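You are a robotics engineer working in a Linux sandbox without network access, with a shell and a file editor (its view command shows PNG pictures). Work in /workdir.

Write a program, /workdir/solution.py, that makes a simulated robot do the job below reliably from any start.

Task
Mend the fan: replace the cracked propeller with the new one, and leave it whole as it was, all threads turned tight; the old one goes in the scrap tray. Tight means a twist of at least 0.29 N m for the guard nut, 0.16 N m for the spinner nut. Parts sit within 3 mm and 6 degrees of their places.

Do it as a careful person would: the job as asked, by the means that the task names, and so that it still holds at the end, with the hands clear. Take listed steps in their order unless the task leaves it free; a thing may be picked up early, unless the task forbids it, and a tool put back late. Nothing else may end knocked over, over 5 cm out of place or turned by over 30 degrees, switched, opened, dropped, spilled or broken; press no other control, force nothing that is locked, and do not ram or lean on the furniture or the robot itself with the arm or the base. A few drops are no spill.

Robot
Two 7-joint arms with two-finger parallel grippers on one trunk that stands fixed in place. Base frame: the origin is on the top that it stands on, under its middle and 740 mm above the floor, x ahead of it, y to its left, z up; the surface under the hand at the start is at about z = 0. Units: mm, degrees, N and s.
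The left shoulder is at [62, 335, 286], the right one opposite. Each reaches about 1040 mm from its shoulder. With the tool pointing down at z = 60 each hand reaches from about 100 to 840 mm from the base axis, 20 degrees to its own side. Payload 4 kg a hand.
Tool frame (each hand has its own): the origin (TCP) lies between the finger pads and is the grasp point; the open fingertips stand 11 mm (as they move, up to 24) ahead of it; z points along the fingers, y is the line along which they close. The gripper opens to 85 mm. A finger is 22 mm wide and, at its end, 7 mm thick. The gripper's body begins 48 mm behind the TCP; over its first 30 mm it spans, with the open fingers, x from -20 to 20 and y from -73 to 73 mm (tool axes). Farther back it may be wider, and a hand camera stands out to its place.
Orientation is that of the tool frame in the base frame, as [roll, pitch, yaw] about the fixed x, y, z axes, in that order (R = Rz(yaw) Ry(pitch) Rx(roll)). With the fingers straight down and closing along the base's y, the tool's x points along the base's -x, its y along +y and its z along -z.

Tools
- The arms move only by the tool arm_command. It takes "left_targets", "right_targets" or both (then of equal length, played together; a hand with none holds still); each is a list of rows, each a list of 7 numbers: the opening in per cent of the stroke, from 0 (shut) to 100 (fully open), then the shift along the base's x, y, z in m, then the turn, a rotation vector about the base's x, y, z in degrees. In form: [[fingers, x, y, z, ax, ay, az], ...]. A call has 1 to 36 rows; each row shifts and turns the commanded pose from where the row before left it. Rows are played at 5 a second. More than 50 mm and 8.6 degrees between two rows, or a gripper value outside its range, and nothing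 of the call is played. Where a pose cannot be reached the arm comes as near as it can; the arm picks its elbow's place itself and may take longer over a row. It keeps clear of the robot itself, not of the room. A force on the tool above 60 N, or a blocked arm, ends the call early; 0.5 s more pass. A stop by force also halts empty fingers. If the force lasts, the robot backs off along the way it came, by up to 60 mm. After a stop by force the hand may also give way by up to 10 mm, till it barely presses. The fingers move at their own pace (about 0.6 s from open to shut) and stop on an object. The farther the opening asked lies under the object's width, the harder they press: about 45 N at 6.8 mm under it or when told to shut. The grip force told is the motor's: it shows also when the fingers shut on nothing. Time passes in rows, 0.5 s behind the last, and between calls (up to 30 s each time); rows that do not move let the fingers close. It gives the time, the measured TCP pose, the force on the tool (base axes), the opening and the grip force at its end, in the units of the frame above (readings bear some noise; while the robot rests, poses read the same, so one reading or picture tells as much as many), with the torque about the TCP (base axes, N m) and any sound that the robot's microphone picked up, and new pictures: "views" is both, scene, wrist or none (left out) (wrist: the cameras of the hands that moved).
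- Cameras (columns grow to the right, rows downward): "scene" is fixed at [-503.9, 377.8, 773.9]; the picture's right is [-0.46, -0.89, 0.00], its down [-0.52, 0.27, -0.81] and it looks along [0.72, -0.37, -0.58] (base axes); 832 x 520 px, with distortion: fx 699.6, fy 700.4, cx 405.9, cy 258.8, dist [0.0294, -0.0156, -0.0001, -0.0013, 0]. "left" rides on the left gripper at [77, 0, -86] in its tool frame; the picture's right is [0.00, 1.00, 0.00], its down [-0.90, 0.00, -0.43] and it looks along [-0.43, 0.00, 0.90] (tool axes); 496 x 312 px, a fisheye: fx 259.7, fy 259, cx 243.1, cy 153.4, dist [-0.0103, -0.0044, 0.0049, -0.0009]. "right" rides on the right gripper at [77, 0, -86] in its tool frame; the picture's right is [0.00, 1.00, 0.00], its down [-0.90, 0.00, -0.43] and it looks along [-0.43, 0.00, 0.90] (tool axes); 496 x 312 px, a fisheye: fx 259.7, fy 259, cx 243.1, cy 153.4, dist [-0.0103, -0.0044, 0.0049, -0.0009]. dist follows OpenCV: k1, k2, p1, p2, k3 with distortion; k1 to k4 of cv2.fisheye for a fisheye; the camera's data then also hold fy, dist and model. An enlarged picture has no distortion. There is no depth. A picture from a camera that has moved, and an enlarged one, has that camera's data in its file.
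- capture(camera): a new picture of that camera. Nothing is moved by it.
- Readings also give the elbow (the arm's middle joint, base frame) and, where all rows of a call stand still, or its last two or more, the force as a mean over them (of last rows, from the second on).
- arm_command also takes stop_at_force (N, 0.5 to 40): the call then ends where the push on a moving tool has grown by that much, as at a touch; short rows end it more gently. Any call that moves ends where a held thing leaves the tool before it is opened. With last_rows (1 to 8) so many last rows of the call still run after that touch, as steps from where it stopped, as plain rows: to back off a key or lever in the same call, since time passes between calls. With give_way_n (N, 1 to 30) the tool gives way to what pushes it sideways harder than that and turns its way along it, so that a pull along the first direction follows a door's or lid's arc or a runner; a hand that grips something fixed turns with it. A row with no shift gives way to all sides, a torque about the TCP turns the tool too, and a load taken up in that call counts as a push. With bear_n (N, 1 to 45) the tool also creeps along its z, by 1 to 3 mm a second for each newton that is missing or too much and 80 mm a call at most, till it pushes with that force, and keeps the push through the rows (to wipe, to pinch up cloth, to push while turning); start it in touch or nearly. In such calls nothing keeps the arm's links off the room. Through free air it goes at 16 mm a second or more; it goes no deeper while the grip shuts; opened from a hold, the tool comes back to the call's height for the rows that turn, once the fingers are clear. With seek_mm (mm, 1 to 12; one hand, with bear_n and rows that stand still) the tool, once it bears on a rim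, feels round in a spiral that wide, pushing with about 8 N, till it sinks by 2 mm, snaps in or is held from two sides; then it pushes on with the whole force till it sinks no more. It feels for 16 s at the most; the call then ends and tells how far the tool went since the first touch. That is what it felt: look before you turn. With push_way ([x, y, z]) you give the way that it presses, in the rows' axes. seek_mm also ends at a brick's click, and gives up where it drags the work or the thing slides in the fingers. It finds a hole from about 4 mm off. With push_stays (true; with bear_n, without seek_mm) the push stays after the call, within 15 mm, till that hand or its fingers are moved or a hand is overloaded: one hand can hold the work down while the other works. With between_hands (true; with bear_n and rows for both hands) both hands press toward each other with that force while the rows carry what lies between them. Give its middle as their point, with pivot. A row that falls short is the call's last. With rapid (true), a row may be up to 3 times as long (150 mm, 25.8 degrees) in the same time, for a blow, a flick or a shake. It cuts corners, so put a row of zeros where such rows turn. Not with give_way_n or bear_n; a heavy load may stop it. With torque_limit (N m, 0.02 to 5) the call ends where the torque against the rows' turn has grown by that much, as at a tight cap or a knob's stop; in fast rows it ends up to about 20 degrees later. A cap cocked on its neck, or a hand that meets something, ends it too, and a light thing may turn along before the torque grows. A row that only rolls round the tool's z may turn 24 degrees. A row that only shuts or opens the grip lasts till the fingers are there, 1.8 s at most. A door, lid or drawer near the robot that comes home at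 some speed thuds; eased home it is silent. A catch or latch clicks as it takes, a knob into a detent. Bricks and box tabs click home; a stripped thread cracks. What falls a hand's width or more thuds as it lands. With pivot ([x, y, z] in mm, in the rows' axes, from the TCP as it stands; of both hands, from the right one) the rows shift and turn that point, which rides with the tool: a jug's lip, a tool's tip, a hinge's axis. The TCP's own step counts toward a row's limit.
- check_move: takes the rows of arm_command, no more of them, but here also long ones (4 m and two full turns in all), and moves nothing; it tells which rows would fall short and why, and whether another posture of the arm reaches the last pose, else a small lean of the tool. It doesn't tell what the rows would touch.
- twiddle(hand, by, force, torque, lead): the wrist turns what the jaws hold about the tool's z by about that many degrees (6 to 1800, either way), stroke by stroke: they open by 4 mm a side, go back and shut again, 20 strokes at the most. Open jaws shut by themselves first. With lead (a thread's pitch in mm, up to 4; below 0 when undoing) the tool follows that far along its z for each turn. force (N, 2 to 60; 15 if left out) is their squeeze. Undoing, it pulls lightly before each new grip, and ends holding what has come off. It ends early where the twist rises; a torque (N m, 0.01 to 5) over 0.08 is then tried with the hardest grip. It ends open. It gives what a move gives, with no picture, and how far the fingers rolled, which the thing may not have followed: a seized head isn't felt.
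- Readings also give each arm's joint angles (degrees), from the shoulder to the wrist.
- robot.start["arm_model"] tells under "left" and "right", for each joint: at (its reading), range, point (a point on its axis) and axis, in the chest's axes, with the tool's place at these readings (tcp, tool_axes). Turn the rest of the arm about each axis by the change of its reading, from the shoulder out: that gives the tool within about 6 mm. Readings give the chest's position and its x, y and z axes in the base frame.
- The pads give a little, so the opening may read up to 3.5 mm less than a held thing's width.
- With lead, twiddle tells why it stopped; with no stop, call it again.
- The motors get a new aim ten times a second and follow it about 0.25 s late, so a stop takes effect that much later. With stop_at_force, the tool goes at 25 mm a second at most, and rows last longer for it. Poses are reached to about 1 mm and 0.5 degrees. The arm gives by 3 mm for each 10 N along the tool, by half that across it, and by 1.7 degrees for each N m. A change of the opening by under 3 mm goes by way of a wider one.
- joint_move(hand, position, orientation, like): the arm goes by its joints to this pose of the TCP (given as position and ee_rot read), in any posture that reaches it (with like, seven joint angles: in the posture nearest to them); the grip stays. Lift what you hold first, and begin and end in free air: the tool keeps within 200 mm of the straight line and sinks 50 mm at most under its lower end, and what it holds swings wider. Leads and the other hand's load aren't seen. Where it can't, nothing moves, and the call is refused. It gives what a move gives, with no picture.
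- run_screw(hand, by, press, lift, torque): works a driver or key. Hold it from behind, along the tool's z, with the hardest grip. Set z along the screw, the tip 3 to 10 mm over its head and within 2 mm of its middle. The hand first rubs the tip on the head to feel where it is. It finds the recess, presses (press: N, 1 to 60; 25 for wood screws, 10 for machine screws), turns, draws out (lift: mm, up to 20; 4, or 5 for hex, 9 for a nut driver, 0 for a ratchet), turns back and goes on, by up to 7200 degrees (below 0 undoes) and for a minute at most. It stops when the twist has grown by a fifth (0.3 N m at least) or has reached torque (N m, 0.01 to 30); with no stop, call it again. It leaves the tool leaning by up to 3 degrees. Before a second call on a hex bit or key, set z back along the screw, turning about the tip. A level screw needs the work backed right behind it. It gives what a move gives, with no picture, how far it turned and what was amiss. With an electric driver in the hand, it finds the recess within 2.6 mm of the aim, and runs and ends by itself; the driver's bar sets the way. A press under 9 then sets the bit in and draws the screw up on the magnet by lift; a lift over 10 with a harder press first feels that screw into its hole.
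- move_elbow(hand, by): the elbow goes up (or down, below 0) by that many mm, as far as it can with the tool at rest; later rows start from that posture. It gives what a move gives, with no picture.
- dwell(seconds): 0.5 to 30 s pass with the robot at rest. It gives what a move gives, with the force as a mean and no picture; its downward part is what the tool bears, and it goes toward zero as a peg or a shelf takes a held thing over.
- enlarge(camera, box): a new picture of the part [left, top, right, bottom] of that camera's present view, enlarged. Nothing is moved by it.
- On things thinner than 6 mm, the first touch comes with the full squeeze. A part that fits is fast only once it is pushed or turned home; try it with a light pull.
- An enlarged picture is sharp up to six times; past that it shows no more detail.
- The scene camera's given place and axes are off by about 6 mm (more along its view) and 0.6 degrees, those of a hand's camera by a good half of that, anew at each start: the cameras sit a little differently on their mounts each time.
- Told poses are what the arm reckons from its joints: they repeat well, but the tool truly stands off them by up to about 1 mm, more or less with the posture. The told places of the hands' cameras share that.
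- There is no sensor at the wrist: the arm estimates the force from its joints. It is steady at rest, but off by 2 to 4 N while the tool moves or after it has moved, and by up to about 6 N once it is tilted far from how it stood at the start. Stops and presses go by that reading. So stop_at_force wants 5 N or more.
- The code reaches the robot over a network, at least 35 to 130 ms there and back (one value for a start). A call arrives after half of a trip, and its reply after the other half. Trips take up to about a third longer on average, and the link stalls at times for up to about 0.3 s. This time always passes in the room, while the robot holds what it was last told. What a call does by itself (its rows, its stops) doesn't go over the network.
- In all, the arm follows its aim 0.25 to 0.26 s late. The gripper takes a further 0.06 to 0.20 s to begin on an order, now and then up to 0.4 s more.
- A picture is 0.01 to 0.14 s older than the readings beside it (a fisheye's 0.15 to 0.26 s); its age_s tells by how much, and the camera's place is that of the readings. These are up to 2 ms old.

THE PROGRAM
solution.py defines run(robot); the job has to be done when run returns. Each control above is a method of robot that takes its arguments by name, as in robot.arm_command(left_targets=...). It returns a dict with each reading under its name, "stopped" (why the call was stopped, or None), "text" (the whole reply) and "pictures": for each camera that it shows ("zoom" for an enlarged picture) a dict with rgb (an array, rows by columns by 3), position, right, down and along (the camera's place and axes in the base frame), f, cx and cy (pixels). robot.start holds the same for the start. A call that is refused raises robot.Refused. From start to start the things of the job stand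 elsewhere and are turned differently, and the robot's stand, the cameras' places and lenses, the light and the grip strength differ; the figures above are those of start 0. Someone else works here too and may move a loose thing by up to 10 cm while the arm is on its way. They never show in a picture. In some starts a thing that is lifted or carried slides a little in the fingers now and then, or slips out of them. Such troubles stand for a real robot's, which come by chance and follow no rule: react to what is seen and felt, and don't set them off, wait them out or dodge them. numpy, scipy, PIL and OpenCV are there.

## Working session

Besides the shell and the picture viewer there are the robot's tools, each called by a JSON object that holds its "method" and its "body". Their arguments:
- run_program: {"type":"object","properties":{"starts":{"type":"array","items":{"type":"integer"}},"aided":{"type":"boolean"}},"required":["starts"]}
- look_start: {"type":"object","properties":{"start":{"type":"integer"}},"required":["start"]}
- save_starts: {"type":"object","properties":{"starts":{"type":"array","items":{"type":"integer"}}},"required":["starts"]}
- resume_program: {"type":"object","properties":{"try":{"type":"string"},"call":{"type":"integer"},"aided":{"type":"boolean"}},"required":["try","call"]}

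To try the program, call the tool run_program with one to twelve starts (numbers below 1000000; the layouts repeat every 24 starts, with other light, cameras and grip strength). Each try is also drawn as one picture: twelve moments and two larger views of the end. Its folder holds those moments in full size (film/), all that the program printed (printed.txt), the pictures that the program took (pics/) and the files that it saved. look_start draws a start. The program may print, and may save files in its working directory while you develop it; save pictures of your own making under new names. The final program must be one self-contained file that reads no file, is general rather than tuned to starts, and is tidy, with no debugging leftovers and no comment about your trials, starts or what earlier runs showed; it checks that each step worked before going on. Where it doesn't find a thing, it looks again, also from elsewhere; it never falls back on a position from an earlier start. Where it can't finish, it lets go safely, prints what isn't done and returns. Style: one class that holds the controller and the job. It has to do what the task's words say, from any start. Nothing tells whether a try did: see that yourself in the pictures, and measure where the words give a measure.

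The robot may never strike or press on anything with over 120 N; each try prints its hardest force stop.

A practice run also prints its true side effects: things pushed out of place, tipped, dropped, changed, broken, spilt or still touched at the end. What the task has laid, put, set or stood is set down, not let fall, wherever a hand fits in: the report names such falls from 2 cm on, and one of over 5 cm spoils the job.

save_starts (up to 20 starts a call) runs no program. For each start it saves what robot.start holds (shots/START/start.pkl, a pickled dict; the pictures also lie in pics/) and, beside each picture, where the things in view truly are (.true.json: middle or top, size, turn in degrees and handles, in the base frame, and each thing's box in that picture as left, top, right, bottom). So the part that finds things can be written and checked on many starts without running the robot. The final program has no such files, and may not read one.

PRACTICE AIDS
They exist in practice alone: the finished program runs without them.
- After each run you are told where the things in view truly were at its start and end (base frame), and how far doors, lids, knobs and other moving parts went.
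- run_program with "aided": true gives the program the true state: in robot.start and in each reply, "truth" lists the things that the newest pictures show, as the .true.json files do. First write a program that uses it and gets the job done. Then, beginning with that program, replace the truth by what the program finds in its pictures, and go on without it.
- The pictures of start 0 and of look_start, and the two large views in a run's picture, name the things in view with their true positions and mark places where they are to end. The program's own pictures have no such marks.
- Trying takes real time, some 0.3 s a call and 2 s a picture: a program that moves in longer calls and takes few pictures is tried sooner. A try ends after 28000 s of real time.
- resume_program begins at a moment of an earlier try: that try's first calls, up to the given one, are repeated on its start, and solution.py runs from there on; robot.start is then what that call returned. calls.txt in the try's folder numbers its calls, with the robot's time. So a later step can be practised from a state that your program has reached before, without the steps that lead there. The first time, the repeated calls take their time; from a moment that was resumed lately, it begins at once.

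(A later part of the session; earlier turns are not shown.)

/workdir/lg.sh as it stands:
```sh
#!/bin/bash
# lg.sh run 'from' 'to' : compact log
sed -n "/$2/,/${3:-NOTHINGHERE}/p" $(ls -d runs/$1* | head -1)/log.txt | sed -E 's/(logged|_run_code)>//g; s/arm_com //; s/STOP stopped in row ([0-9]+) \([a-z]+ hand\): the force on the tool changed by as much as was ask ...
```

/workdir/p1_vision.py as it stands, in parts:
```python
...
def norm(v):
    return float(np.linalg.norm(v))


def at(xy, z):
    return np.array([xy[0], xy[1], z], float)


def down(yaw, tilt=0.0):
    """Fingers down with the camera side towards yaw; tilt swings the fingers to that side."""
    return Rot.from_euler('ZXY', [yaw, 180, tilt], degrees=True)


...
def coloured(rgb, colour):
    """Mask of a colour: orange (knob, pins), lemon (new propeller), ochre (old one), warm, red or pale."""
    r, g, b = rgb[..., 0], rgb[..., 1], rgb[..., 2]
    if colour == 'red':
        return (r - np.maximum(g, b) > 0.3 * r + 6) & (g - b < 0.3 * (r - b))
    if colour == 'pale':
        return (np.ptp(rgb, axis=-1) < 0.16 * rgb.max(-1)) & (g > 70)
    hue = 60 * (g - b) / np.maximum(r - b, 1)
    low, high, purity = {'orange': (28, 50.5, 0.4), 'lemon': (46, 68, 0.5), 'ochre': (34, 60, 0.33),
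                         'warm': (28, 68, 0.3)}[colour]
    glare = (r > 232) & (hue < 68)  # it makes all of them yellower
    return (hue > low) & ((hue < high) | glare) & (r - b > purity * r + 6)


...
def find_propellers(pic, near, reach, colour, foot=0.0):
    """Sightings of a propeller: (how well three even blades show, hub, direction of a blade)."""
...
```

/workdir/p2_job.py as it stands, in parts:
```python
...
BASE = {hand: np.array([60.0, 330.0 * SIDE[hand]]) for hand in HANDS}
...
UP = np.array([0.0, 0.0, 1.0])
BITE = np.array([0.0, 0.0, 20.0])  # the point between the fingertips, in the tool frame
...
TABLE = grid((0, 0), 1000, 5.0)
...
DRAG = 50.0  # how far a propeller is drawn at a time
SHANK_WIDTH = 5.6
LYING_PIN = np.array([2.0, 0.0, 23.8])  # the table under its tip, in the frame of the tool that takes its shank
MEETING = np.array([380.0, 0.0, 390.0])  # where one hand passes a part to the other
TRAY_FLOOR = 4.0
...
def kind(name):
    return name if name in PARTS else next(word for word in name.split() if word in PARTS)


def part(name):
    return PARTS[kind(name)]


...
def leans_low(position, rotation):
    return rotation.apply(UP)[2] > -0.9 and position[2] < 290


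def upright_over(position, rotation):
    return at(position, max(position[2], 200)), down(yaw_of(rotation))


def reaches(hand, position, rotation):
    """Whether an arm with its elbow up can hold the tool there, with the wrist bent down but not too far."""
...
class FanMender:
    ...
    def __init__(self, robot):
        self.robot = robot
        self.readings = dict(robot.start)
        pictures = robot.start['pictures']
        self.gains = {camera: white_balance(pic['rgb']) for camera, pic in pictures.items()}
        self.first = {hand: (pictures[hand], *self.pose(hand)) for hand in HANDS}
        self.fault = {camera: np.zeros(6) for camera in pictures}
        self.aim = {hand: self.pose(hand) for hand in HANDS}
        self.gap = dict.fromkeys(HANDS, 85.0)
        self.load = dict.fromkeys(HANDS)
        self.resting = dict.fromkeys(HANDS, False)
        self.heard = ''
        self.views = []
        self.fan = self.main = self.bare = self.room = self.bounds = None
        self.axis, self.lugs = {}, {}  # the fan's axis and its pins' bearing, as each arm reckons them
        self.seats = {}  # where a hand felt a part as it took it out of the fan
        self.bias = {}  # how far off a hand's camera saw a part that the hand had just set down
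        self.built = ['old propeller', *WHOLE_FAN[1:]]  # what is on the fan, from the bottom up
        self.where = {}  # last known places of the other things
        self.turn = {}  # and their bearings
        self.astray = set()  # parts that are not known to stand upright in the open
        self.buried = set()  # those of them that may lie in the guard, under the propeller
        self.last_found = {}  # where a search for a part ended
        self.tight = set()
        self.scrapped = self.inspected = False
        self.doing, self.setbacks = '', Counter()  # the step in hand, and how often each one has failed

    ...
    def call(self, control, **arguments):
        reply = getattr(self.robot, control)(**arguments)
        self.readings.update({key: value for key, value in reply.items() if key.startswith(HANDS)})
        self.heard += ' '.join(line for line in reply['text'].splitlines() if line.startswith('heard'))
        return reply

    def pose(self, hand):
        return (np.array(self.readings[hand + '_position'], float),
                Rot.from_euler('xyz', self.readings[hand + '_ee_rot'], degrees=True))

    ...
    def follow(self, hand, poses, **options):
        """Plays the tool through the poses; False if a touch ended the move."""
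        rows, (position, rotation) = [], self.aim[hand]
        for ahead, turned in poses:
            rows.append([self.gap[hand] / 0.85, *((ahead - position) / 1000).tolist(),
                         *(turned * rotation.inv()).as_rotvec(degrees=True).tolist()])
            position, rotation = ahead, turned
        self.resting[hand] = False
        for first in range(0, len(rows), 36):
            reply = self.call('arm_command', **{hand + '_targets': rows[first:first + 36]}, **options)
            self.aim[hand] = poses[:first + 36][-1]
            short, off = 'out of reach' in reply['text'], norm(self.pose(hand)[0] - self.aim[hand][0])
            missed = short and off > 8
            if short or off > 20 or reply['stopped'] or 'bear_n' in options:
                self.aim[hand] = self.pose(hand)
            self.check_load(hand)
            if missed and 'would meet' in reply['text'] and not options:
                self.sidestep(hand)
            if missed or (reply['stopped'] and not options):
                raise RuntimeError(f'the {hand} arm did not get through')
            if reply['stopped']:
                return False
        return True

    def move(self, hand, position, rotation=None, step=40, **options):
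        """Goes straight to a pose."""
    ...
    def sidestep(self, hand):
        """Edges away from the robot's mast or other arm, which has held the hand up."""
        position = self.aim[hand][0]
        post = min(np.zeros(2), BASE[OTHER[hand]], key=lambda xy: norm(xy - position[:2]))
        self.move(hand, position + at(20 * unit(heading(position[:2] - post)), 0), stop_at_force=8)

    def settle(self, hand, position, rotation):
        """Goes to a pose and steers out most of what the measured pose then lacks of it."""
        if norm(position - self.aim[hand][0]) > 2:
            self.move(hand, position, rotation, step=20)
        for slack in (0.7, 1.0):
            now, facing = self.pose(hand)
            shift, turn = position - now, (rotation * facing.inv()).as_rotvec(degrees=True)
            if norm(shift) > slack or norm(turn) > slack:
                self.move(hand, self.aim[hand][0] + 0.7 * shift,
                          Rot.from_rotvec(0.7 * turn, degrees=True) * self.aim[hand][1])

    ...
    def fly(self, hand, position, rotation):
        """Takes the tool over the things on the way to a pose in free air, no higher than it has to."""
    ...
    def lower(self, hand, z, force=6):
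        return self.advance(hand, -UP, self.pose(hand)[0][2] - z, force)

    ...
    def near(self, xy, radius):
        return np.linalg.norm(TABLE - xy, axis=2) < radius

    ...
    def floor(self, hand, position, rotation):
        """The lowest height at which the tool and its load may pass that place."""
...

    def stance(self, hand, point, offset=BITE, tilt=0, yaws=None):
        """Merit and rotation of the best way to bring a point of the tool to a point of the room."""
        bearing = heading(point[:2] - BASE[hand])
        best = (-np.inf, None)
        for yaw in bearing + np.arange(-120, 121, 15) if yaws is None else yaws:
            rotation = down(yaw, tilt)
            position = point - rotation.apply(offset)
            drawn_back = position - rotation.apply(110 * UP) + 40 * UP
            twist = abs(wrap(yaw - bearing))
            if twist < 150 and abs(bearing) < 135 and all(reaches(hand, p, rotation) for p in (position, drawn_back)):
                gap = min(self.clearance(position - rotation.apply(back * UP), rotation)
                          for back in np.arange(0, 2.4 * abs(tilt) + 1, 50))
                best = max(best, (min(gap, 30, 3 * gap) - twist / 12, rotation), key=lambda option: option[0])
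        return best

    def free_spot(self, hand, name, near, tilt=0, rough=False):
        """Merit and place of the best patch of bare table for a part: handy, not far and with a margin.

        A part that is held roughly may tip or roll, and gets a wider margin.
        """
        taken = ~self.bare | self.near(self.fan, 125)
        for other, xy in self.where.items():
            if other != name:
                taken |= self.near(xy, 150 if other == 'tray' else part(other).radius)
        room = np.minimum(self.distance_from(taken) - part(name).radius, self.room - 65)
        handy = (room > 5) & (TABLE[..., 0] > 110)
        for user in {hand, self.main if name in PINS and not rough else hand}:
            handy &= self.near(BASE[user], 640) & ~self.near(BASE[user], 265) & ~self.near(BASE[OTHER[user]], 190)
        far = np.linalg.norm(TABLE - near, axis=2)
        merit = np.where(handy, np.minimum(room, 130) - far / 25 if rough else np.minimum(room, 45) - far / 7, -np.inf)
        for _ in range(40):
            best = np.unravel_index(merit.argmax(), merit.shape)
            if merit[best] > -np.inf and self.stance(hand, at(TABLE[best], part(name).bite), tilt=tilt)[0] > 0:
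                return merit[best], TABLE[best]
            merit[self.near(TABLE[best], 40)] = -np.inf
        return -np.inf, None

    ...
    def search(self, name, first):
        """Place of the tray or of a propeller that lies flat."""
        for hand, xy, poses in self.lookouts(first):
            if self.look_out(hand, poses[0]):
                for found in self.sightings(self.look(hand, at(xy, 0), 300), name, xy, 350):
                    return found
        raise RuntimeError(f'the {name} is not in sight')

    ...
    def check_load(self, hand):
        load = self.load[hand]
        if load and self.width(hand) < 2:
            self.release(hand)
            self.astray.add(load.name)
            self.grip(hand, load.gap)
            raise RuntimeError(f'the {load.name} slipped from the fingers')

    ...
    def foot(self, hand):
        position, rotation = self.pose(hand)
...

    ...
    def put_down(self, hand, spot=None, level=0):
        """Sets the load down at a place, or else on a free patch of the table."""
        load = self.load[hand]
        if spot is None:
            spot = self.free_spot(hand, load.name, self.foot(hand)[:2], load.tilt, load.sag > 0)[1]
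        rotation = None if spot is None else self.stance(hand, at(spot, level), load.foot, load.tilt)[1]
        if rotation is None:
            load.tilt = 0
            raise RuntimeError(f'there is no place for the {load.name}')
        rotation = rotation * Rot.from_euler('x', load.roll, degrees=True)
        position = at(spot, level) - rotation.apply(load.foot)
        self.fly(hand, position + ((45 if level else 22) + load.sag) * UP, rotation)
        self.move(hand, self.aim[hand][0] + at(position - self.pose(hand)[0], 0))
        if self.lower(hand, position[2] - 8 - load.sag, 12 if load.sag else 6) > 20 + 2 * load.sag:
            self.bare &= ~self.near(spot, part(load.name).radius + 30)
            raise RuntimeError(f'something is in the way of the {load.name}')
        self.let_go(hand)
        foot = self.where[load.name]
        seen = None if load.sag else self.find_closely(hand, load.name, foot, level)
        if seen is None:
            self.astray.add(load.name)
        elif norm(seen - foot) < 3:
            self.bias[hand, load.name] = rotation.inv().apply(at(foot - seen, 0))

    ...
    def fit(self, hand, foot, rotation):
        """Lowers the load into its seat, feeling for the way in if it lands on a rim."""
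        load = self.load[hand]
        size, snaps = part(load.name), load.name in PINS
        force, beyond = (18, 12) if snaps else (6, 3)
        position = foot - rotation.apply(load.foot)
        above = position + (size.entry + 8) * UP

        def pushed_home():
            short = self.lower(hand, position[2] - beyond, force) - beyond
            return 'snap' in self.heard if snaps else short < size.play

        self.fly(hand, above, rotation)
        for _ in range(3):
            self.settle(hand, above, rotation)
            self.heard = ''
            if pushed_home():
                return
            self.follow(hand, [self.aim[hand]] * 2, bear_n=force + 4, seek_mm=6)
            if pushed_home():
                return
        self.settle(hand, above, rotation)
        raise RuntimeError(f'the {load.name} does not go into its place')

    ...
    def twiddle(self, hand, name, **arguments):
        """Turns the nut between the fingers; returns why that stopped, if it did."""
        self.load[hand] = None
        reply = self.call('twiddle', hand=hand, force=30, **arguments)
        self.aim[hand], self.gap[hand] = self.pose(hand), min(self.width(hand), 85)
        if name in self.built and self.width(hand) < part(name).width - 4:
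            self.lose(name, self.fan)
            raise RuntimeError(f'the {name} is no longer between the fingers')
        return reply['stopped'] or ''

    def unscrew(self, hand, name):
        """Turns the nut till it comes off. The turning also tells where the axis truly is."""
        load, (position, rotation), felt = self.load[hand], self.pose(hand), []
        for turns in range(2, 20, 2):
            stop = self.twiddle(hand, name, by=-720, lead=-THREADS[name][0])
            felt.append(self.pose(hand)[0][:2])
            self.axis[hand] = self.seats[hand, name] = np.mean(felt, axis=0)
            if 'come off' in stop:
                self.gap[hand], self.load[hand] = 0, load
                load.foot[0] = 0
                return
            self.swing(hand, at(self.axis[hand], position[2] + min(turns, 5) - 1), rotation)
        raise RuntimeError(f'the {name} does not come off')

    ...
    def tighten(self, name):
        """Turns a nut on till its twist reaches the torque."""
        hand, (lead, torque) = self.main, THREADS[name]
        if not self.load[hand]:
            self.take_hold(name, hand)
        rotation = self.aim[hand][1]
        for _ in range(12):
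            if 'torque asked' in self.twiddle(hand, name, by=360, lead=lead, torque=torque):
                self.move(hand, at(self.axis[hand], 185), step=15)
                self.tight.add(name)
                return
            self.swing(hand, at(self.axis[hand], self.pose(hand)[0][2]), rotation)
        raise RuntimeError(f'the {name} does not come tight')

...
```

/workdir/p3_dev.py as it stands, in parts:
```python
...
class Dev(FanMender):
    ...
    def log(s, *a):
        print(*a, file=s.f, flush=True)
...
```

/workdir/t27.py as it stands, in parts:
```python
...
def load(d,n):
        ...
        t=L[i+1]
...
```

```bash
cd /workdir && python3 - <<'E'
import re
L=open('runs/038_start121/log.txt').read().split('\n')
last=None;prev=''
for i,l in enumerate(L):
    if l.startswith('====='): step=l
    if l.startswith('      *'):
        s=[t for t in l[8:].split(' | ') if t.startswith('rim pin') and '-4' in t or '-3' in t and t.startswith('rim')]
        if s!=last: print(L[i-1][:60],step[:40],s)
        last=s
E
W=200 ./lg.sh 038_start121 '===== take the pin 3 off' '===== take the pin 1' | grep -v held
```

```text
3 capture scene logged>survey>look>look pic 1 ===== find the fan wall 29346 t 0 call 0 []
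66 enlarge right put_down>find_closely>look>look pic 15 ===== take the pin 3 off wall 29476 t 71 ['rim pin [320, -390, 14] -147 t0']
83 enlarge right put_down>find_closely>look>look pic 17 ===== take the pin 2 off wall 29517 t 97 ['rim pin [295, -456, 14] 77 t0', 'rim pin [320, -390, 14] -147 t0']
216 enlarge right pick_up>find_closely>look>look pic 29 ===== put the washer on wall 30088 t 532 ['rim pin [295, -456, 14] 77 t0', 'rim pin [377, -416, 8] -98 t90']
232 enlarge right pick_up>find_closely>look>look pic 30 ===== put the spinner nut on wall 30132  ['rim pin [295, -456, 14] 77 t0', 'rim pin [403, -428, 8] -98 t90']
260 enlarge left pick_up>find_closely>look>look pic 31 ===== put the dome on wall 30433 t 761.4 ['rim pin [295, -456, 14] 77 t0', 'rim pin [407, -431, 8] -117 t90']
311 enlarge right pick_up>find_closely>look>look pic 36 ===== put the pin 3 on wall 30569 t 852. ['rim pin [407, -431, 8] -117 t90']
340 enlarge right locate>locate>look>look pic 41 ===== recover the pin 3 wall 30640 t 907 ['rim pin [283, -479, 6] 28 t71']
===== take the pin 3 off wall 29476 t 71.8 call 48
49 t=73.9 r fly>move  p [209.3,210.0,292.3] r [179.9,0.0,74.3] F [-0.1,-0.6,2.0] w 28.5 q [65,38,-20,58,12,86,-8]  
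50 t=76.8 r take_off>take_hold>fly  p [88.0,-22.5,209.9] r [-179.9,0.1,45.1] F [-1.4,-0.8,1.5] w 28.5 q [66,8,-21,118,4,54,-44]  
51 t=77.7 r fly>move  p [88.0,-22.1,175.3] r [-179.9,0.1,45.1] F [-1.1,0.4,1.1] w 28.5 q [67,12,-21,122,6,47,-46]  
52 enlarge right look>look pic 14
53 t=78.7 r settle>move  p [87.7,-23.0,159.2] r [-179.9,0.1,45.1] F [0.0,0.7,1.6] w 28.5 q [67,14,-20,123,7,44,-47]  
54 t=80.5 r advance>move {'saf': 6} p [87.9,-23.6,137.5] r [-179.9,0.1,45.1] F [-0.8,-0.6,0.5] w 28.5 q [68,17,-20,125,8,39,-49]  
55 t=81.4 r settle>move  p [87.8,-22.1,136.9] r [-179.9,0.0,45.1] F [-0.3,-0.5,0.1] w 28.5 q [68,17,-20,125,9,39,-49]  
56 t=82.7 r close_on>grip  p [87.8,-22.1,136.8] r [-179.9,0.0,44.6] F [-0.4,-0.2,0.4] w 15.5 q [69,17,-19,125,9,39,-49]  
   load pin 3 [-0.25  0.   39.8 ] foot [ 87.99 -22.64  97.  ]
57 t=84.5 r take_off>lift>move  p [87.8,-22.0,159.1] r [-179.9,0.0,44.6] F [-0.4,-0.3,1.5] w 15.5 q [68,14,-20,123,7,44,-48]  ['heard: pop']
58 t=85.7 r fly>move  p [87.6,-21.8,199.8] r [-179.9,0.0,44.6] F [-0.6,0.4,1.0] w 15.5 q [66,10,-21,119,4,52,-45]  
59 t=90.0 r put_down>fly  p [319.4,-391.2,154.0] r [-180.0,0.0,-13.0] F [-0.8,-0.5,0.9] w 15.5 q [2,8,18,131,-4,41,5]  
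60 t=91.3 r fly>move  p [320.1,-390.6,62.3] r [179.9,0.0,-12.9] F [-0.2,-0.6,1.6] w 15.5 q [-3,24,13,138,-16,19,18]  
61 t=92.2 r put_down>move  p [320.9,-389.8,62.4] r [179.9,0.0,-12.9] F [-0.6,-1.0,1.0] w 15.5 q [-3,24,13,138,-16,19,17]  
62 t=94.2 r advance>move {'saf': 6} p [319.9,-389.9,39.4] r [179.9,0.1,-12.9] F [-0.3,0.2,1.4] w 15.5 q [-6,28,9,140,-19,13,19] TOUCH7 
63 t=95.2 r advance>move {'saf': 6} p [320.2,-389.9,39.4] r [179.9,0.0,-12.9] F [0.2,-0.3,0.9] w 15.5 q [-6,28,9,140,-19,13,19] TOUCH2 
64 t=96.3 r let_go>grip  p [320.2,-389.9,39.4] r [179.9,0.0,-12.9] F [0.0,-0.3,0.3] w 28.5 q [-6,28,9,140,-19,13,19]  
65 t=97.7 r let_go>move  p [319.9,-389.9,84.1] r [179.9,0.0,-12.9] F [0.7,-0.2,0.5] w 28.5 q [0,20,16,137,-13,24,15]  
66 enlarge right look>look pic 15
   put pin 3 [ 319.94 -389.91] bias [-0.66 -0.26 -0.  ] astray set()
===== take the pin 2 off wall 29517 t 97.7 call 66
67 t=99.3 r fly>move  p [319.8,-390.2,218.3] r [179.9,-0.1,-12.9] F [0.4,0.6,0.9] w 28.5 q [7,0,20,124,0,55,1]  
68 t=104.4 r take_off>take_hold>fly  p [88.2,122.7,209.9] r [-179.8,0.3,134.6] F [-0.7,-0.4,1.1] w 28.5 q [68,28,-28,92,14,64,36]  
69 t=105.4 r fly>move  p [88.5,122.4,174.3] r [-179.8,0.2,134.6] F [-0.5,0.0,0.6] w 28.5 q [68,30,-27,96,16,58,34]  
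70 enlarge right look>look pic 16
71 t=106.4 r settle>move  p [88.7,121.7,159.1] r [-179.8,0.2,134.6] F [-0.7,-0.9,1.3] w 28.5 q [69,31,-26,97,16,56,34]  
72 t=108.1 r advance>move {'saf': 6} p [88.7,121.8,136.5] r [-179.8,0.2,134.6] F [-0.9,1.0,2.1] w 28.5 q [69,33,-26,99,18,52,33]  
73 t=109.5 r close_on>grip  p [88.4,121.6,136.7] r [-179.7,0.2,135.1] F [-1.8,-1.1,2.0] w 15.2 q [69,33,-26,99,18,52,33]  
   load pin 2 [ 0.1  0.  39.7] foot [ 88.87 122.02  97.  ]
74 t=111.2 r take_off>lift>move  p [88.5,122.1,158.8] r [-179.9,0.2,135.1] F [-0.2,-1.0,1.1] w 15.2 q [68,32,-27,97,16,56,34]  ['heard: pop']
75 t=112.4 r fly>move  p [88.6,122.2,198.4] r [-179.8,0.2,135.1] F [-0.4,0.4,0.0] w 15.2 q [68,29,-28,94,15,62,35]  
76 t=118.8 r put_down>fly  p [294.6,-455.0,82.8] r [-179.8,0.0,-58.1] F [0.2,1.1,0.8] w 15.2 q [-10,20,24,138,-20,24,-8]  
77 t=119.7 r fly>move  p [295.0,-454.9,61.6] r [-179.9,0.0,-58.0] F [-1.1,0.8,1.1] w 15.2 q [-14,24,19,139,-24,19,-4]  
78 t=120.7 r put_down>move  p [295.2,-454.9,61.7] r [-179.9,0.0,-58.0] F [-1.4,0.9,1.4] w 15.2 q [-14,24,19,139,-24,20,-4]  
79 t=122.6 r advance>move {'saf': 6} p [294.5,-454.8,39.7] r [-179.9,0.0,-58.0] F [0.0,-0.3,2.2] w 15.2 q [-18,28,13,140,-28,14,-1] TOUCH7 
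80 t=123.6 r advance>move {'saf': 6} p [294.5,-454.8,39.7] r [-179.9,0.0,-58.0] F [-0.4,-0.6,1.8] w 15.2 q [-18,28,13,140,-28,14,-1] TOUCH2 
81 t=124.7 r let_go>grip  p [294.4,-454.8,39.6] r [-179.9,0.0,-58.0] F [-0.3,-0.7,1.3] w 28.5 q [-18,28,13,140,-28,14,-1]  
82 t=126.3 r let_go>move  p [294.9,-454.8,84.6] r [-179.9,0.0,-58.0] F [0.3,-0.6,1.6] w 28.5 q [-9,20,24,138,-20,25,-8]  
83 enlarge right look>look pic 17
   put pin 2 [ 294.61 -454.85] bias [-0.94  0.3   0.  ] astray set()
===== take the pin 1 off wall 29561 t 126.3 call 83
```

```bash
cd /workdir && W=170 ./lg.sh 038_start121 '===== take the pin 1 off' '===== put the spinner' | grep -v "held\|twiddle\|unscrew>swing\|settle>move\|tighten>swing" | sed -E 's/ F \[[^]]*\]//; s/ q \[[^]]*\]//' | cut -c1-150; grep -n "heard" runs/038_start121/log.txt | sed -E 's/(^[0-9]+:[0-9]+).*(heard.*)/\1 \2/' | head -30
```

```text
===== take the pin 1 off wall 29561 t 126.3 call 83
84 t=127.5 r fly>move  p [294.9,-454.9,144.0] r [-179.9,0.0,-58.0] w 28.5  
85 t=132.5 r take_off>take_hold>fly  p [230.4,119.8,238.2] r [180.0,-11.7,44.8] w 28.5  
86 t=133.6 r fly>move  p [230.4,119.6,173.8] r [-180.0,-11.8,44.7] w 28.5  
87 enlarge right look>look pic 18
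89 t=136.4 r advance>move {'saf': 6} p [229.9,119.2,137.5] r [-180.0,-11.8,44.8] w 28.5  
91 t=138.4 r close_on>grip  p [229.6,119.7,137.9] r [-179.9,-11.8,44.8] w 15.5  
   load pin 1 [-4.85  0.   40.77] foot [232.3  122.07  97.  ]
92 t=140.2 r take_off>lift>move  p [230.1,118.8,160.2] r [-180.0,-11.8,44.8] w 15.5  ['heard: pop']
93 t=141.8 r fly>move  p [229.8,119.5,275.0] r [-180.0,-11.8,44.7] w 15.2  
94 t=145.1 r put_down>fly  p [529.1,-118.4,240.0] r [180.0,-11.6,54.5] w 15.2  
95 t=146.8 r fly>move  p [528.5,-117.6,62.2] r [180.0,-11.6,54.5] w 15.2  
96 t=147.8 r put_down>move  p [527.9,-118.4,62.0] r [180.0,-11.6,54.5] w 15.2  
97 t=149.6 r advance>move {'saf': 6} p [528.3,-118.1,40.9] r [180.0,-11.6,54.5] w 15.2 TOUCH6 
98 t=150.7 r advance>move {'saf': 6} p [528.4,-118.1,40.9] r [180.0,-11.6,54.5] w 15.2 TOUCH3 
99 t=151.8 r let_go>grip  p [528.4,-118.1,40.8] r [180.0,-11.6,54.5] w 28.5  
100 t=153.3 r let_go>move  p [523.4,-125.1,85.1] r [180.0,-11.6,54.5] w 28.5  
101 enlarge right look>look pic 19
   put pin 1 [ 530.4 -115.3] bias [-0.04 -1.21 -0.01] astray set()
===== take the dome off wall 29605 t 153.3 call 101
   chose left 0 [13]
102 t=155.8 r rise>move  p [522.6,-125.3,323.4] r [179.9,-11.6,54.6] w 28.5  
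103 t=158.3 r rest>swing  p [340.0,-330.4,429.6] r [-179.9,0.0,-0.2] w 28.5  
104 t=162.5 l take_off>take_hold>fly  p [158.7,49.6,235.7] r [179.7,0.2,-70.6] w 62.5  
105 t=163.4 l fly>move  p [159.0,49.7,214.0] r [179.7,0.2,-70.5] w 62.5  
108 t=167.0 l advance>move {'saf': 6} p [159.4,49.5,178.6] r [179.9,-0.2,-70.5] w 62.5  
109 t=168.4 l close_on>grip  p [159.8,49.8,178.7] r [-179.9,-0.2,-70.5] w 41.2  
   load dome [-0.61  0.   75.  ] foot [158.9   49.85 103.7 ]
110 t=170.3 l take_off>lift>move  p [159.3,49.4,206.3] r [-179.9,-0.2,-70.5] w 41.2  
111 t=172.0 l fly>move  p [159.0,49.5,331.4] r [-179.9,-0.2,-70.5] w 41.2  
112 t=177.7 l put_down>fly  p [114.3,590.3,225.9] r [179.9,0.0,78.1] w 41.2  
113 t=179.3 l fly>move  p [114.9,589.9,98.1] r [179.8,0.0,78.0] w 41.2  
114 t=180.2 l put_down>move  p [115.8,590.7,98.0] r [179.8,0.0,78.0] w 41.2  
115 t=182.2 l advance>move {'saf': 6} p [115.9,590.9,74.9] r [179.9,0.0,78.0] w 41.2 TOUCH7 
116 t=183.2 l advance>move {'saf': 6} p [116.0,591.0,74.8] r [179.8,0.0,78.0] w 41.2 TOUCH2 
117 t=184.5 l let_go>grip  p [116.0,591.0,74.7] r [179.8,0.0,78.0] w 62.5  
118 t=185.8 l let_go>move  p [115.0,590.5,119.8] r [179.8,0.0,78.0] w 62.5  
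119 enlarge left look>look pic 20
   put dome [116.13 590.35] bias [-0.04  1.26  0.  ] astray set()
===== take the spinner nut off wall 29649 t 185.8 call 119
120 t=187.9 l rise>move  p [114.8,590.4,323.4] r [179.9,0.0,78.2] w 62.5  
121 t=190.1 l rest>swing  p [301.5,469.4,429.0] r [-180.0,-0.1,30.3] w 62.5  
122 t=193.8 r take_off>take_hold>fly  p [160.7,51.1,210.7] r [179.8,-0.1,75.1] w 46.5  
123 t=194.8 r fly>move  p [160.7,50.2,188.5] r [179.8,-0.1,75.1] w 46.5  
125 t=197.4 r advance>move {'saf': 6} p [160.7,50.6,152.5] r [179.8,-0.1,75.1] w 46.5  
126 t=198.8 r close_on>grip  p [160.2,50.7,152.8] r [180.0,-0.1,74.9] w 28.8  
   load spinner nut [-0.24  0.   27.8 ] foot [160.6   50.39 125.  ]
132 t=396.1 r take_off>lift>move  p [160.2,50.3,183.2] r [179.3,0.4,-105.3] w 28.8  
133 t=397.2 r fly>move  p [160.4,50.2,188.8] r [179.3,0.3,-105.2] w 28.8  
134 t=405.0 r put_down>fly  p [348.0,-397.4,223.6] r [179.9,0.1,-26.5] w 28.8  
135 t=406.4 r put_down>fly  p [369.0,-444.8,223.4] r [180.0,0.0,-50.0] w 28.8  
136 t=408.1 r fly>move  p [369.6,-444.7,50.8] r [180.0,0.0,-50.0] w 28.8  
137 t=409.0 r put_down>move  p [369.4,-444.8,50.5] r [180.0,0.0,-50.0] w 28.8  
138 t=411.0 r advance>move {'saf': 6} p [370.0,-444.9,27.2] r [180.0,0.1,-50.0] w 28.8 TOUCH7 
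139 t=412.0 r advance>move {'saf': 6} p [370.4,-445.1,27.2] r [180.0,0.0,-50.0] w 28.8 TOUCH2 
140 t=413.1 r let_go>grip  p [370.4,-445.1,27.2] r [180.0,0.0,-50.0] w 46.0  
141 t=414.7 r let_go>move  p [369.8,-445.3,72.2] r [180.0,0.0,-50.0] w 46.0  
142 enlarge right look>look pic 21
   put spinner nut [ 370.4 -445.1] bias [-0.33 -0.06 -0.  ] astray set()
===== take the washer off wall 29928 t 414.7 call 142
143 t=416.6 r fly>move  p [369.8,-445.1,252.8] r [180.0,0.0,-50.0] w 36.0  
144 t=421.1 r take_off>take_hold>fly  p [159.5,50.9,212.0] r [-179.9,0.0,75.2] w 36.0  
145 t=422.1 r fly>move  p [158.9,50.5,175.2] r [-179.9,-0.1,75.1] w 36.0  
148 t=425.3 r advance>move {'saf': 6} p [159.7,50.8,144.9] r [-179.9,-0.1,75.1] w 36.0  
150 t=427.6 r close_on>grip  p [160.1,50.4,144.1] r [179.7,0.1,75.1] w 22.0  
   load washer [ 0.39  0.   24.1 ] foot [160.33  50.7  120.  ]
151 t=429.3 r take_off>lift>move  p [159.9,50.8,168.0] r [179.7,0.1,75.1] w 22.0  
152 t=430.5 r fly>move  p [160.1,50.5,185.5] r [179.8,0.3,75.2] w 22.0  
153 t=434.6 r put_down>fly  p [374.0,-380.8,222.9] r [180.0,0.4,51.0] w 21.2  
154 t=436.4 r fly>move  p [373.3,-380.1,46.0] r [179.9,0.1,51.0] w 21.2  
155 t=437.3 r put_down>move  p [375.4,-380.8,46.0] r [179.9,0.1,51.0] w 21.2  
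156 t=439.1 r advance>move {'saf': 6} p [375.2,-380.7,24.3] r [179.9,0.1,51.0] w 21.2 TOUCH6 
157 t=440.0 r advance>move {'saf': 6} p [375.5,-380.8,24.3] r [179.9,0.1,51.0] w 21.2 TOUCH2 
158 t=441.2 r let_go>grip  p [375.5,-380.8,24.2] r [179.9,0.1,51.0] w 36.0  
159 t=442.7 r let_go>move  p [375.6,-380.5,68.8] r [179.9,0.1,51.0] w 36.0  
160 enlarge right look>look pic 22
   put washer [ 375.75 -380.55] bias [ 0.43 -0.62 -0.  ] astray set()
===== take the old propeller off wall 29956 t 442.7 call 160
161 t=445.2 r rise>move  p [375.4,-380.9,323.3] r [179.9,0.0,51.0] w 85.2  
162 t=447.4 r look_out>fly  p [356.7,-187.9,329.5] r [-180.0,-6.2,25.6] w 85.2  
163 enlarge right look>look pic 23
   chose right 0 [24,30]
164 t=451.0 r take_off>take_hold>fly  p [159.8,50.8,211.8] r [180.0,-0.1,75.2] w 48.5  
165 t=452.0 r fly>move  p [160.0,50.5,174.9] r [-180.0,-0.1,75.1] w 48.5  
167 t=454.6 r advance>move {'saf': 6} p [159.9,50.5,135.3] r [-179.9,-0.1,75.2] w 48.5  
168 t=456.5 r close_on>grip  p [159.9,50.5,135.4] r [-179.9,-0.1,75.2] w 30.8  
   load old propeller [ 0.23  0.   41.4 ] foot [160.33  50.7   94.  ]
169 t=459.4 r take_off>lift>move  p [160.1,50.4,185.4] r [180.0,-0.1,75.1] w 30.8  
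170 t=460.6 r fly>move  p [160.1,50.6,225.6] r [-179.9,-0.1,75.2] w 30.8  
171 t=463.6 r put_down>fly  p [354.9,-194.7,156.2] r [180.0,-0.2,24.5] w 30.0  
172 t=464.7 r fly>move  p [354.8,-194.2,90.0] r [180.0,-0.1,24.6] w 30.0  
173 t=465.6 r put_down>move  p [356.0,-194.1,89.8] r [180.0,-0.1,24.6] w 30.0  
174 t=468.4 r advance>move {'saf': 6} p [356.4,-193.8,45.8] r [180.0,-0.1,24.6] w 30.0 TOUCH11 
175 t=469.4 r advance>move {'saf': 6} p [356.4,-193.7,45.7] r [180.0,-0.1,24.6] w 30.0 TOUCH2 
176 t=470.6 r let_go>grip  p [355.9,-194.5,45.7] r [180.0,-0.1,24.6] w 47.5  
177 t=472.1 r let_go>move  p [356.0,-194.5,90.4] r [180.0,-0.1,24.6] w 48.0  
178 enlarge right look>look pic 24
   put old propeller [ 356.68 -193.57] bias [ 0.08 -0.64 -0.  ] astray set()
===== scrap the old propeller wall 29996 t 472.1 call 178
179 t=474.4 r rise>move  p [356.2,-194.8,323.0] r [180.0,-0.2,24.6] w 85.2  
180 t=475.4 r look_out>fly  p [355.5,-194.9,329.4] r [180.0,-5.9,24.7] w 85.2  
181 enlarge right look>look pic 25
182 t=476.7 r look_out>fly  p [357.0,-194.3,330.2] r [180.0,-5.8,24.8] w 85.2  
183 enlarge right look>look pic 26
===== tighten the guard nut wall 30006 t 476.7 call 183
184 t=479.8 r tighten>take_hold>fly  p [159.9,50.2,212.3] r [-179.7,0.2,75.3] w 64.5  
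185 t=480.8 r fly>move  p [160.1,49.4,175.2] r [-179.7,0.2,75.2] w 64.5  
188 t=484.8 r advance>move {'saf': 6} p [160.7,51.1,97.6] r [-179.8,0.1,75.2] w 64.5  
189 t=486.6 r close_on>grip  p [160.3,51.3,97.8] r [-179.8,0.1,75.2] w 48.0  
   load guard nut [-0.53  0.   24.8 ] foot [160.33  50.7   73.  ]
191 t=500.6 r tighten>move  p [160.2,50.6,185.3] r [-179.8,0.1,61.7] w 70.8  
===== put the new propeller on wall 30040 t 500.6 call 191
   chose left 0 [28,24]
192 t=502.7 r rise>move  p [160.2,50.2,323.0] r [-179.7,0.1,61.6] w 70.8  
193 t=505.6 r rest>swing  p [339.5,-331.1,430.2] r [-179.8,-0.3,-0.4] w 70.8  
194 t=511.2 l put_on>pick_up>fly  p [116.4,-154.5,141.4] r [-179.9,-0.1,-53.0] w 48.5  
195 t=512.3 l fly>move  p [116.6,-154.3,85.4] r [180.0,-0.2,-53.0] w 48.5  
196 enlarge left look>look pic 27
197 t=513.3 l put_on>pick_up>move  p [112.0,-157.3,85.7] r [180.0,-0.2,-53.0] w 48.5  
198 enlarge left look>look pic 28
201 t=517.0 l advance>move {'saf': 6} p [112.9,-157.6,41.3] r [180.0,-0.2,-53.0] w 48.5  
202 t=518.4 l close_on>grip  p [113.1,-158.2,41.8] r [179.9,-0.1,-53.0] w 31.5  
   load new propeller [-0.39 -0.   41.8 ] foot [ 113.26 -157.69    0.  ]
203 t=519.7 l lift>move  p [113.2,-157.7,53.8] r [179.9,0.0,-53.0] w 31.5  
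204 t=521.3 l fly>move  p [113.1,-158.1,182.1] r [179.9,0.1,-53.0] w 31.5  
205 t=523.6 l put_on>fit>fly  p [157.8,49.6,201.6] r [179.9,0.2,-70.3] w 31.5  
206 t=524.6 l fly>move  p [158.0,49.2,184.8] r [179.9,0.2,-70.3] w 31.5  
208 t=526.9 l advance>move {'saf': 6} p [158.8,49.9,176.4] r [-179.7,-0.2,-70.3] w 31.5 TOUCH4 
209 t=529.5 l advance>move {'saf': 6} p [159.6,51.0,135.9] r [-179.6,-0.3,-70.2] w 31.5 TOUCH10 
210 t=530.8 l put_on>let_go>grip  p [159.6,51.0,135.8] r [-179.6,-0.3,-70.2] w 48.5  
211 t=532.4 l put_on>let_go>move  p [158.9,51.5,181.0] r [-179.6,-0.3,-70.2] w 48.5  
===== put the washer on wall 30088 t 532.4 call 211
   chose right 0 [15,30]
212 t=534.5 l rise>move  p [158.8,51.6,323.2] r [-179.6,-0.3,-70.2] w 48.5  
213 t=537.9 l rest>swing  p [302.1,470.4,430.4] r [179.7,0.0,30.1] w 48.5  
214 t=540.0 r put_on>pick_up>fly  p [375.4,-381.5,252.7] r [-179.8,-0.2,50.7] w 35.5  
215 t=541.8 r fly>move  p [375.1,-381.3,69.4] r [-179.8,-0.2,50.6] w 35.5  
216 enlarge right look>look pic 29
219 t=545.3 r advance>move {'saf': 6} p [375.4,-381.4,24.4] r [-179.8,-0.2,50.6] w 35.5  
220 t=546.6 r close_on>grip  p [375.4,-381.4,24.4] r [-179.8,-0.2,50.6] w 21.2  
   load washer [ 0.29  0.   24.4 ] foot [ 375.8  -381.25    0.  ]
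221 t=548.0 r lift>move  p [375.5,-381.7,36.6] r [-179.8,-0.2,50.6] w 21.2  
222 t=549.8 r fly>move  p [375.8,-381.0,223.5] r [-179.8,-0.2,50.6] w 21.2  
223 t=553.9 r put_on>fit>fly  p [159.3,49.6,185.3] r [-180.0,-0.2,75.0] w 21.2  
224 t=554.9 r fly>move  p [159.3,49.8,168.4] r [-180.0,-0.3,75.0] w 21.2  
226 t=557.9 r advance>move {'saf': 6} p [160.4,50.2,144.4] r [-180.0,-0.2,75.0] w 21.2 TOUCH7 
227 t=559.0 r put_on>let_go>grip  p [160.4,50.2,144.4] r [-180.0,-0.2,75.0] w 36.0  
228 t=560.3 r put_on>let_go>move  p [160.4,50.0,189.6] r [-180.0,-0.3,75.0] w 36.0  
===== put the spinner nut on wall 30132 t 560.3 call 228
59:39 heard: pop']
89:57 heard: pop']
118:74 heard: pop']
148:92 heard: pop']
443:288 heard: snap']
470:304 heard: snap']
```

```bash
cd /workdir && cat > t29.py <<'E'
import glob,re
exec(open('p1_vision.py').read()+open('p2_job.py').read())
for z in (250,300,323,331,365):
    print(z,[max(r for r in range(300,760,2) if reaches('left',at(BASE['left']+(r,0),z),down(0,t))) for t in (0,-12,-22)])
D={}
for d in sorted(glob.glob('runs/03[048]*')):
    h=None
    for l in open(d+'/log.txt'):
        m=re.match(r'\d+ t=\S+ arm_com (l|r) ',l)
        if m: h='left' if m.group(1)=='l' else 'right'
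        m=re.match(r'   put (.*?) \[\s*(\S+)\s+(\S+?)\s*\]',l)
        if m: D.setdefault(kind(m.group(1)),[]).append(round(norm(np.array(m.groups()[1:],float)-BASE[h])))
for k,v in D.items(): print(k,len(v),sorted(v)[-12:])
E
python3 t29.py
```

```text
250 [670, 608, 542]
300 [646, 580, 502]
323 [634, 562, 478]
331 [630, 554, 470]
365 [610, 520, 424]
pin 131 [622, 623, 627, 628, 633, 634, 634, 637, 638, 640, 640, 641]
dome 32 [269, 270, 270, 447, 452, 521, 527, 537, 563, 587, 587, 588]
nut 27 [413, 421, 451, 452, 508, 518, 546, 599, 612, 622, 629, 631]
washer 28 [499, 508, 515, 534, 537, 574, 578, 601, 612, 614, 623, 639]
propeller 33 [338, 458, 458, 458, 490, 490, 490, 491, 491, 491, 492, 639]
```

```bash
cd /workdir && cat ed.py; python3 - <<'E'
def ed(f,a,b):
    s=open(f).read(); assert s.count(a)==1,(s.count(a),a); open(f,'w').write(s.replace(a,b))
V,J='p1_vision.py','p2_job.py'
ed(V,'''def down(yaw, tilt=0.0):
    """Fingers down with the camera side towards yaw; tilt swings the fingers to that side."""
    return Rot.from_euler('ZXY', [yaw, 180, tilt], degrees=True)
''','''def down(yaw, tilt=0.0, roll=0.0):
    """Fingers down with the camera side towards yaw; tilt swings the fingers to that side, roll across it."""
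    return Rot.from_euler('ZXY', [yaw, 180, tilt], degrees=True) * Rot.from_euler('x', roll, degrees=True)
''')
ed(V,'''    hue = 60 * (g - b) / np.maximum(r - b, 1)
    low, high, purity = {'orange': (28, 50.5, 0.4), 'lemon': (46, 68, 0.5), 'ochre': (34, 60, 0.33),
                         'warm': (28, 68, 0.3)}[colour]
''','''    if colour == 'ochre':
        return coloured(rgb, 'warm') & ~coloured(rgb, 'lemon')
    hue = 60 * (g - b) / np.maximum(r - b, 1)
    low, high, purity = {'orange': (28, 50.5, 0.4), 'lemon': (46, 68, 0.5), 'warm': (28, 68, 0.3)}[colour]
''')
E
cat > t30.py <<'E'
from t27 import *
rows=[]
for d in sorted(glob.glob('runs/0[23]*')):
    try: L=open(d+'/log.txt').read().split('\n')
    except: continue
    for i,l in enumerate(L):
        m=re.search(r'(enlarge|capture) (left|right) .* pic (\d+)',l)
        if not m or not L[i+1].startswith('      *'): continue
        try: pic=load(d,int(m.group(3)))
        except: continue
        if 'gains' not in pic or pic['position'][2]<350: continue
        for nm,key in (('old','cracked'),('new','new pro')):
            mm=re.search(key+r' \[(-?\d+), (-?\d+), (-?\d+)\] -?\d+ t(\d+)',L[i+1])
            if not mm: continue
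            x,y,z,t=map(float,mm.groups())
            if z>60: continue
            xy=np.array([x,y])
            sc=[]
            for c in ('warm','ochre','lemon'):
                r=find_propellers(pic,xy,5,c,z-13)
                sc.append(r[0][0] if r and norm(r[0][1]-xy)<20 else 0)
            rows.append((nm,d[5:],m.group(3),*sc))
np.set_printoptions(precision=2)
for nm in ('old','new'):
    a=np.array([r[3:] for r in rows if r[0]==nm and r[3]>0.6]); print(nm,len(a)); print(np.percentile(a,[0,1,5,50,95,99,100],axis=0))
for r in sorted([r for r in rows if r[0]=='old' and r[3]>.6],key=lambda r:r[4])[:8]: print(r[:3],np.array(r[3:]))
for r in sorted([r for r in rows if r[0]=='new'],key=lambda r:-r[4])[:8]: print(r[:3],np.array(r[3:]))
E
python3 t30.py
```

```text
def ed(f,*pairs):
    s=open(f).read()
    for a,b in zip(pairs[::2],pairs[1::2]):
        assert s.count(a)==1,(s.count(a),a)
        s=s.replace(a,b)
    open(f,'w').write(s)
def between(f,a,b,new):
    s=open(f).read();i=s.index(a);j=s.index(b,i+1)
    open(f,'w').write(s[:i]+new+s[j:])
old 342
[[0.6  0.6  0.  ]
 [0.62 0.62 0.  ]
 [0.67 0.66 0.  ]
 [1.04 1.02 0.  ]
 [1.04 1.04 0.  ]
 [1.05 1.04 0.  ]
 [1.05 1.04 0.  ]]
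new 1147
[[0.6  0.   0.  ]
 [0.62 0.   0.  ]
 [0.66 0.   0.53]
 [0.98 0.   0.92]
 [1.04 0.   1.02]
 [1.04 0.   1.03]
 [1.04 0.   1.04]]
('old', '029_start7', '102') [0.6 0.6 0. ]
('old', '026_start70', '66') [0.6 0.6 0. ]
('old', '027_start10', '121') [0.61 0.61 0.  ]
('old', '032_start13', '58') [0.64 0.62 0.  ]
('old', '029_start7', '120') [0.62 0.62 0.  ]
('old', '026_start28', '97') [0.63 0.62 0.  ]
('old', '026_start70', '85') [0.64 0.63 0.  ]
('old', '026_start28', '68') [0.64 0.64 0.  ]
('new', '020_start27', '2') [0.57 0.   0.56]
('new', '020_start27', '3') [0.63 0.   0.74]
('new', '020_start27', '4') [1.03 0.   0.7 ]
('new', '020_start27', '5') [1.02 0.   0.88]
('new', '020_start27', '6') [0 0 0]
('new', '020_start27', '9') [0.99 0.   1.01]
('new', '020_start27', '16') [0.98 0.   0.95]
('new', '020_start28', '2') [0.89 0.   0.98]
```

```bash
cd /workdir && python3 - <<'E'
from ed import *
J='p2_job.py'
ed(J,
"SHANK_WIDTH = 5.6\n","SHANK_WIDTH = 5.6\nSLIDE = 8.0  # how far a part may have crept down between the pads\n",
"""        self.heard = ''
        self.views = []
""","""        self.heard = self.stop = ''  # the sounds of late, and why the last call ended early
        self.views = []
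""",
"""        self.heard += ' '.join(line for line in reply['text'].splitlines() if line.startswith('heard'))
""","""        self.heard += ' '.join(line for line in reply['text'].splitlines() if line.startswith('heard'))
        self.stop = reply['stopped'] or ''
""",
'''        rows, (position, rotation) = [], self.aim[hand]
        for ahead, turned in poses:
            rows.append([self.gap[hand] / 0.85, *((ahead - position) / 1000).tolist(),
                         *(turned * rotation.inv()).as_rotvec(degrees=True).tolist()])
            position, rotation = ahead, turned
        self.resting[hand] = False
        for first in range(0, len(rows), 36):
            reply = self.call('arm_command', **{hand + '_targets': rows[first:first + 36]}, **options)
            self.aim[hand] = poses[:first + 36][-1]
            short, off = 'out of reach' in reply['text'], norm(self.pose(hand)[0] - self.aim[hand][0])
            missed = short and off > 8
            if short or off > 20 or reply['stopped'] or 'bear_n' in options:
                self.aim[hand] = self.pose(hand)
            self.check_load(hand)
            if missed and 'would meet' in reply['text'] and not options:
                self.sidestep(hand)
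            if missed or (reply['stopped'] and not options):
                raise RuntimeError(f'the {hand} arm did not get through')
            if reply['stopped']:
                return False
        return True
''','''        trail = [self.aim[hand], *poses]
        rows = [[self.gap[hand] / 0.85, *((ahead - position) / 1000).tolist(),
                 *(turned * rotation.inv()).as_rotvec(degrees=True).tolist()]
                for (position, rotation), (ahead, turned) in zip(trail, poses)]
        self.resting[hand] = False
        for first in range(0, len(rows), 36):
            text = self.call('arm_command', **{hand + '_targets': rows[first:first + 36]}, **options)['text']
            self.aim[hand] = poses[:first + 36][-1]
            short, off = 'out of reach' in text, norm(self.pose(hand)[0] - self.aim[hand][0])
            if short or off > 20 or self.stop or 'bear_n' in options:
                self.aim[hand] = self.pose(hand)
            self.check_load(hand)
            if (short and off > 8) or (self.stop and not options):
                if 'would meet' in text and not options:
                    self.sidestep(hand)
                elif ('blocked' in self.stop or 'leant' in text) and not options:
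                    self.back_off(hand, trail)
                raise RuntimeError(f'the {hand} arm did not get through')
            if self.stop:
                return False
        return True
''',
'''    def settle(self, hand, position, rotation):
''','''    def back_off(self, hand, trail):
        """Goes some way back along the poses by which the arm has come up against something."""
        here = np.argmin([norm(position - self.aim[hand][0]) for position, _ in trail])
        self.move(hand, *trail[max(here - 3, 0)], step=10, stop_at_force=20)

    def settle(self, hand, position, rotation):
''',
"def stance(self, hand, point, offset=BITE, tilt=0, yaws=None):","def stance(self, hand, point, offset=BITE, tilt=0, yaws=None, roll=0):",
"            rotation = down(yaw, tilt)\n            position = point","            rotation = down(yaw, tilt, roll)\n            position = point",
'''    def free_spot(self, hand, name, near, tilt=0, rough=False):
''','''    def accessible(self, hand, point, tilt, roll):
        """Whether the fingertips have room at a point, and can come down on it from over all that is near."""
        merit, rotation = self.stance(hand, point, tilt=tilt, roll=roll)
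        if merit <= 0:
            return False
        position = point - rotation.apply(BITE)
        if leans_low(position, rotation):
            position, rotation = upright_over(position, rotation)
        return reaches(hand, at(position, max(position[2], self.floor(hand, position, rotation))), rotation)

    def free_spot(self, hand, name, near, tilt=0, rough=False, roll=0):
''',
"if merit[best] > -np.inf and self.stance(hand, at(TABLE[best], part(name).bite), tilt=tilt)[0] > 0:",
"if merit[best] > -np.inf and self.accessible(hand, at(TABLE[best], part(name).bite), tilt, roll):",
'''            spot = self.free_spot(hand, load.name, self.foot(hand)[:2], load.tilt, load.sag > 0)[1]
        rotation = None if spot is None else self.stance(hand, at(spot, level), load.foot, load.tilt)[1]
        if rotation is None:
            load.tilt = 0
            raise RuntimeError(f'there is no place for the {load.name}')
        rotation = rotation * Rot.from_euler('x', load.roll, degrees=True)
        position = at(spot, level) - rotation.apply(load.foot)
        self.fly(hand, position + ((45 if level else 22) + load.sag) * UP, rotation)
        self.move(hand, self.aim[hand][0] + at(position - self.pose(hand)[0], 0))
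        if self.lower(hand, position[2] - 8 - load.sag, 12 if load.sag else 6) > 20 + 2 * load.sag:
            self.bare &= ~self.near(spot, part(load.name).radius + 30)
            raise RuntimeError(f'something is in the way of the {load.name}')
''','''            spot = self.free_spot(hand, load.name, self.foot(hand)[:2], load.tilt, load.sag > 0, load.roll)[1]
        rotation = None if spot is None else self.stance(hand, at(spot, level), load.foot, load.tilt, None, load.roll)[1]
        if rotation is None:
            load.tilt = 0
            raise RuntimeError(f'there is no place for the {load.name}')
        position = at(spot, level) - rotation.apply(load.foot)
        try:
            self.fly(hand, position + ((45 if level else 22) + load.sag) * UP, rotation)
            self.move(hand, self.aim[hand][0] + at(position - self.pose(hand)[0], 0))
            if self.lower(hand, position[2] - 8 - load.sag, 12 if load.sag else 6) > 20 + 2 * load.sag:
                raise RuntimeError(f'something is in the way of the {load.name}')
        except RuntimeError:
            if self.load[hand]:
                self.bare &= ~self.near(spot, 40)
            raise
''',
'''        def pushed_home():
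            short = self.lower(hand, position[2] - beyond, force) - beyond
            return 'snap' in self.heard if snaps else short < size.play
''','''        def pushed_home(play):
            short = self.lower(hand, position[2] - beyond, force) - beyond
            return 'snap' in self.heard if snaps else short < play
''',
'''            if pushed_home():
                return
            self.follow(hand, [self.aim[hand]] * 2, bear_n=force + 4, seek_mm=6)
            if pushed_home():
''','''            if pushed_home(size.play):
                return
            self.follow(hand, [self.aim[hand]] * 2, bear_n=force + 4, seek_mm=6)
            if pushed_home(size.play + SLIDE * ('held from two sides' in self.stop)):
''',
'''        """Turns the nut between the fingers; returns why that stopped, if it did."""
        self.load[hand] = None
        reply = self.call('twiddle', hand=hand, force=30, **arguments)
''','''        """Turns the nut between the fingers."""
        self.load[hand] = None
        self.call('twiddle', hand=hand, force=30, **arguments)
''',
"        return reply['stopped'] or ''\n\n    def unscrew","\n    def unscrew",
"            stop = self.twiddle(hand, name, by=-720","            self.twiddle(hand, name, by=-720",
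"if 'come off' in stop:","if 'come off' in self.stop:",
'''            if 'torque asked' in self.twiddle(hand, name, by=360, lead=lead, torque=torque):
''','''            self.twiddle(hand, name, by=360, lead=lead, torque=torque)
            if 'torque asked' in self.stop:
''')
E
grep -n "stopped" p2_job.py p3_dev.py | cut -c1-150; awk 'length>120 {print FILENAME": "FNR": "length}' p1_vision.py p2_job.py
```

```text
p2_job.py:122:        self.stop = reply['stopped'] or ''
p3_dev.py:40:            r = super().call('arm_command', **{h + '_targets': [[0] * 7] * 4}); r['stopped'] = 'dev drop'; s.n += 1
p3_dev.py:51:            s.log(s.n, f"t={s.t}", control[:7], h[0], '>'.join(st), opt or '', 'p', L[h + '_position'], 'r', L[h + '_ee_rot'], 'F', L[h +
p2_job.py: 654: 121
```

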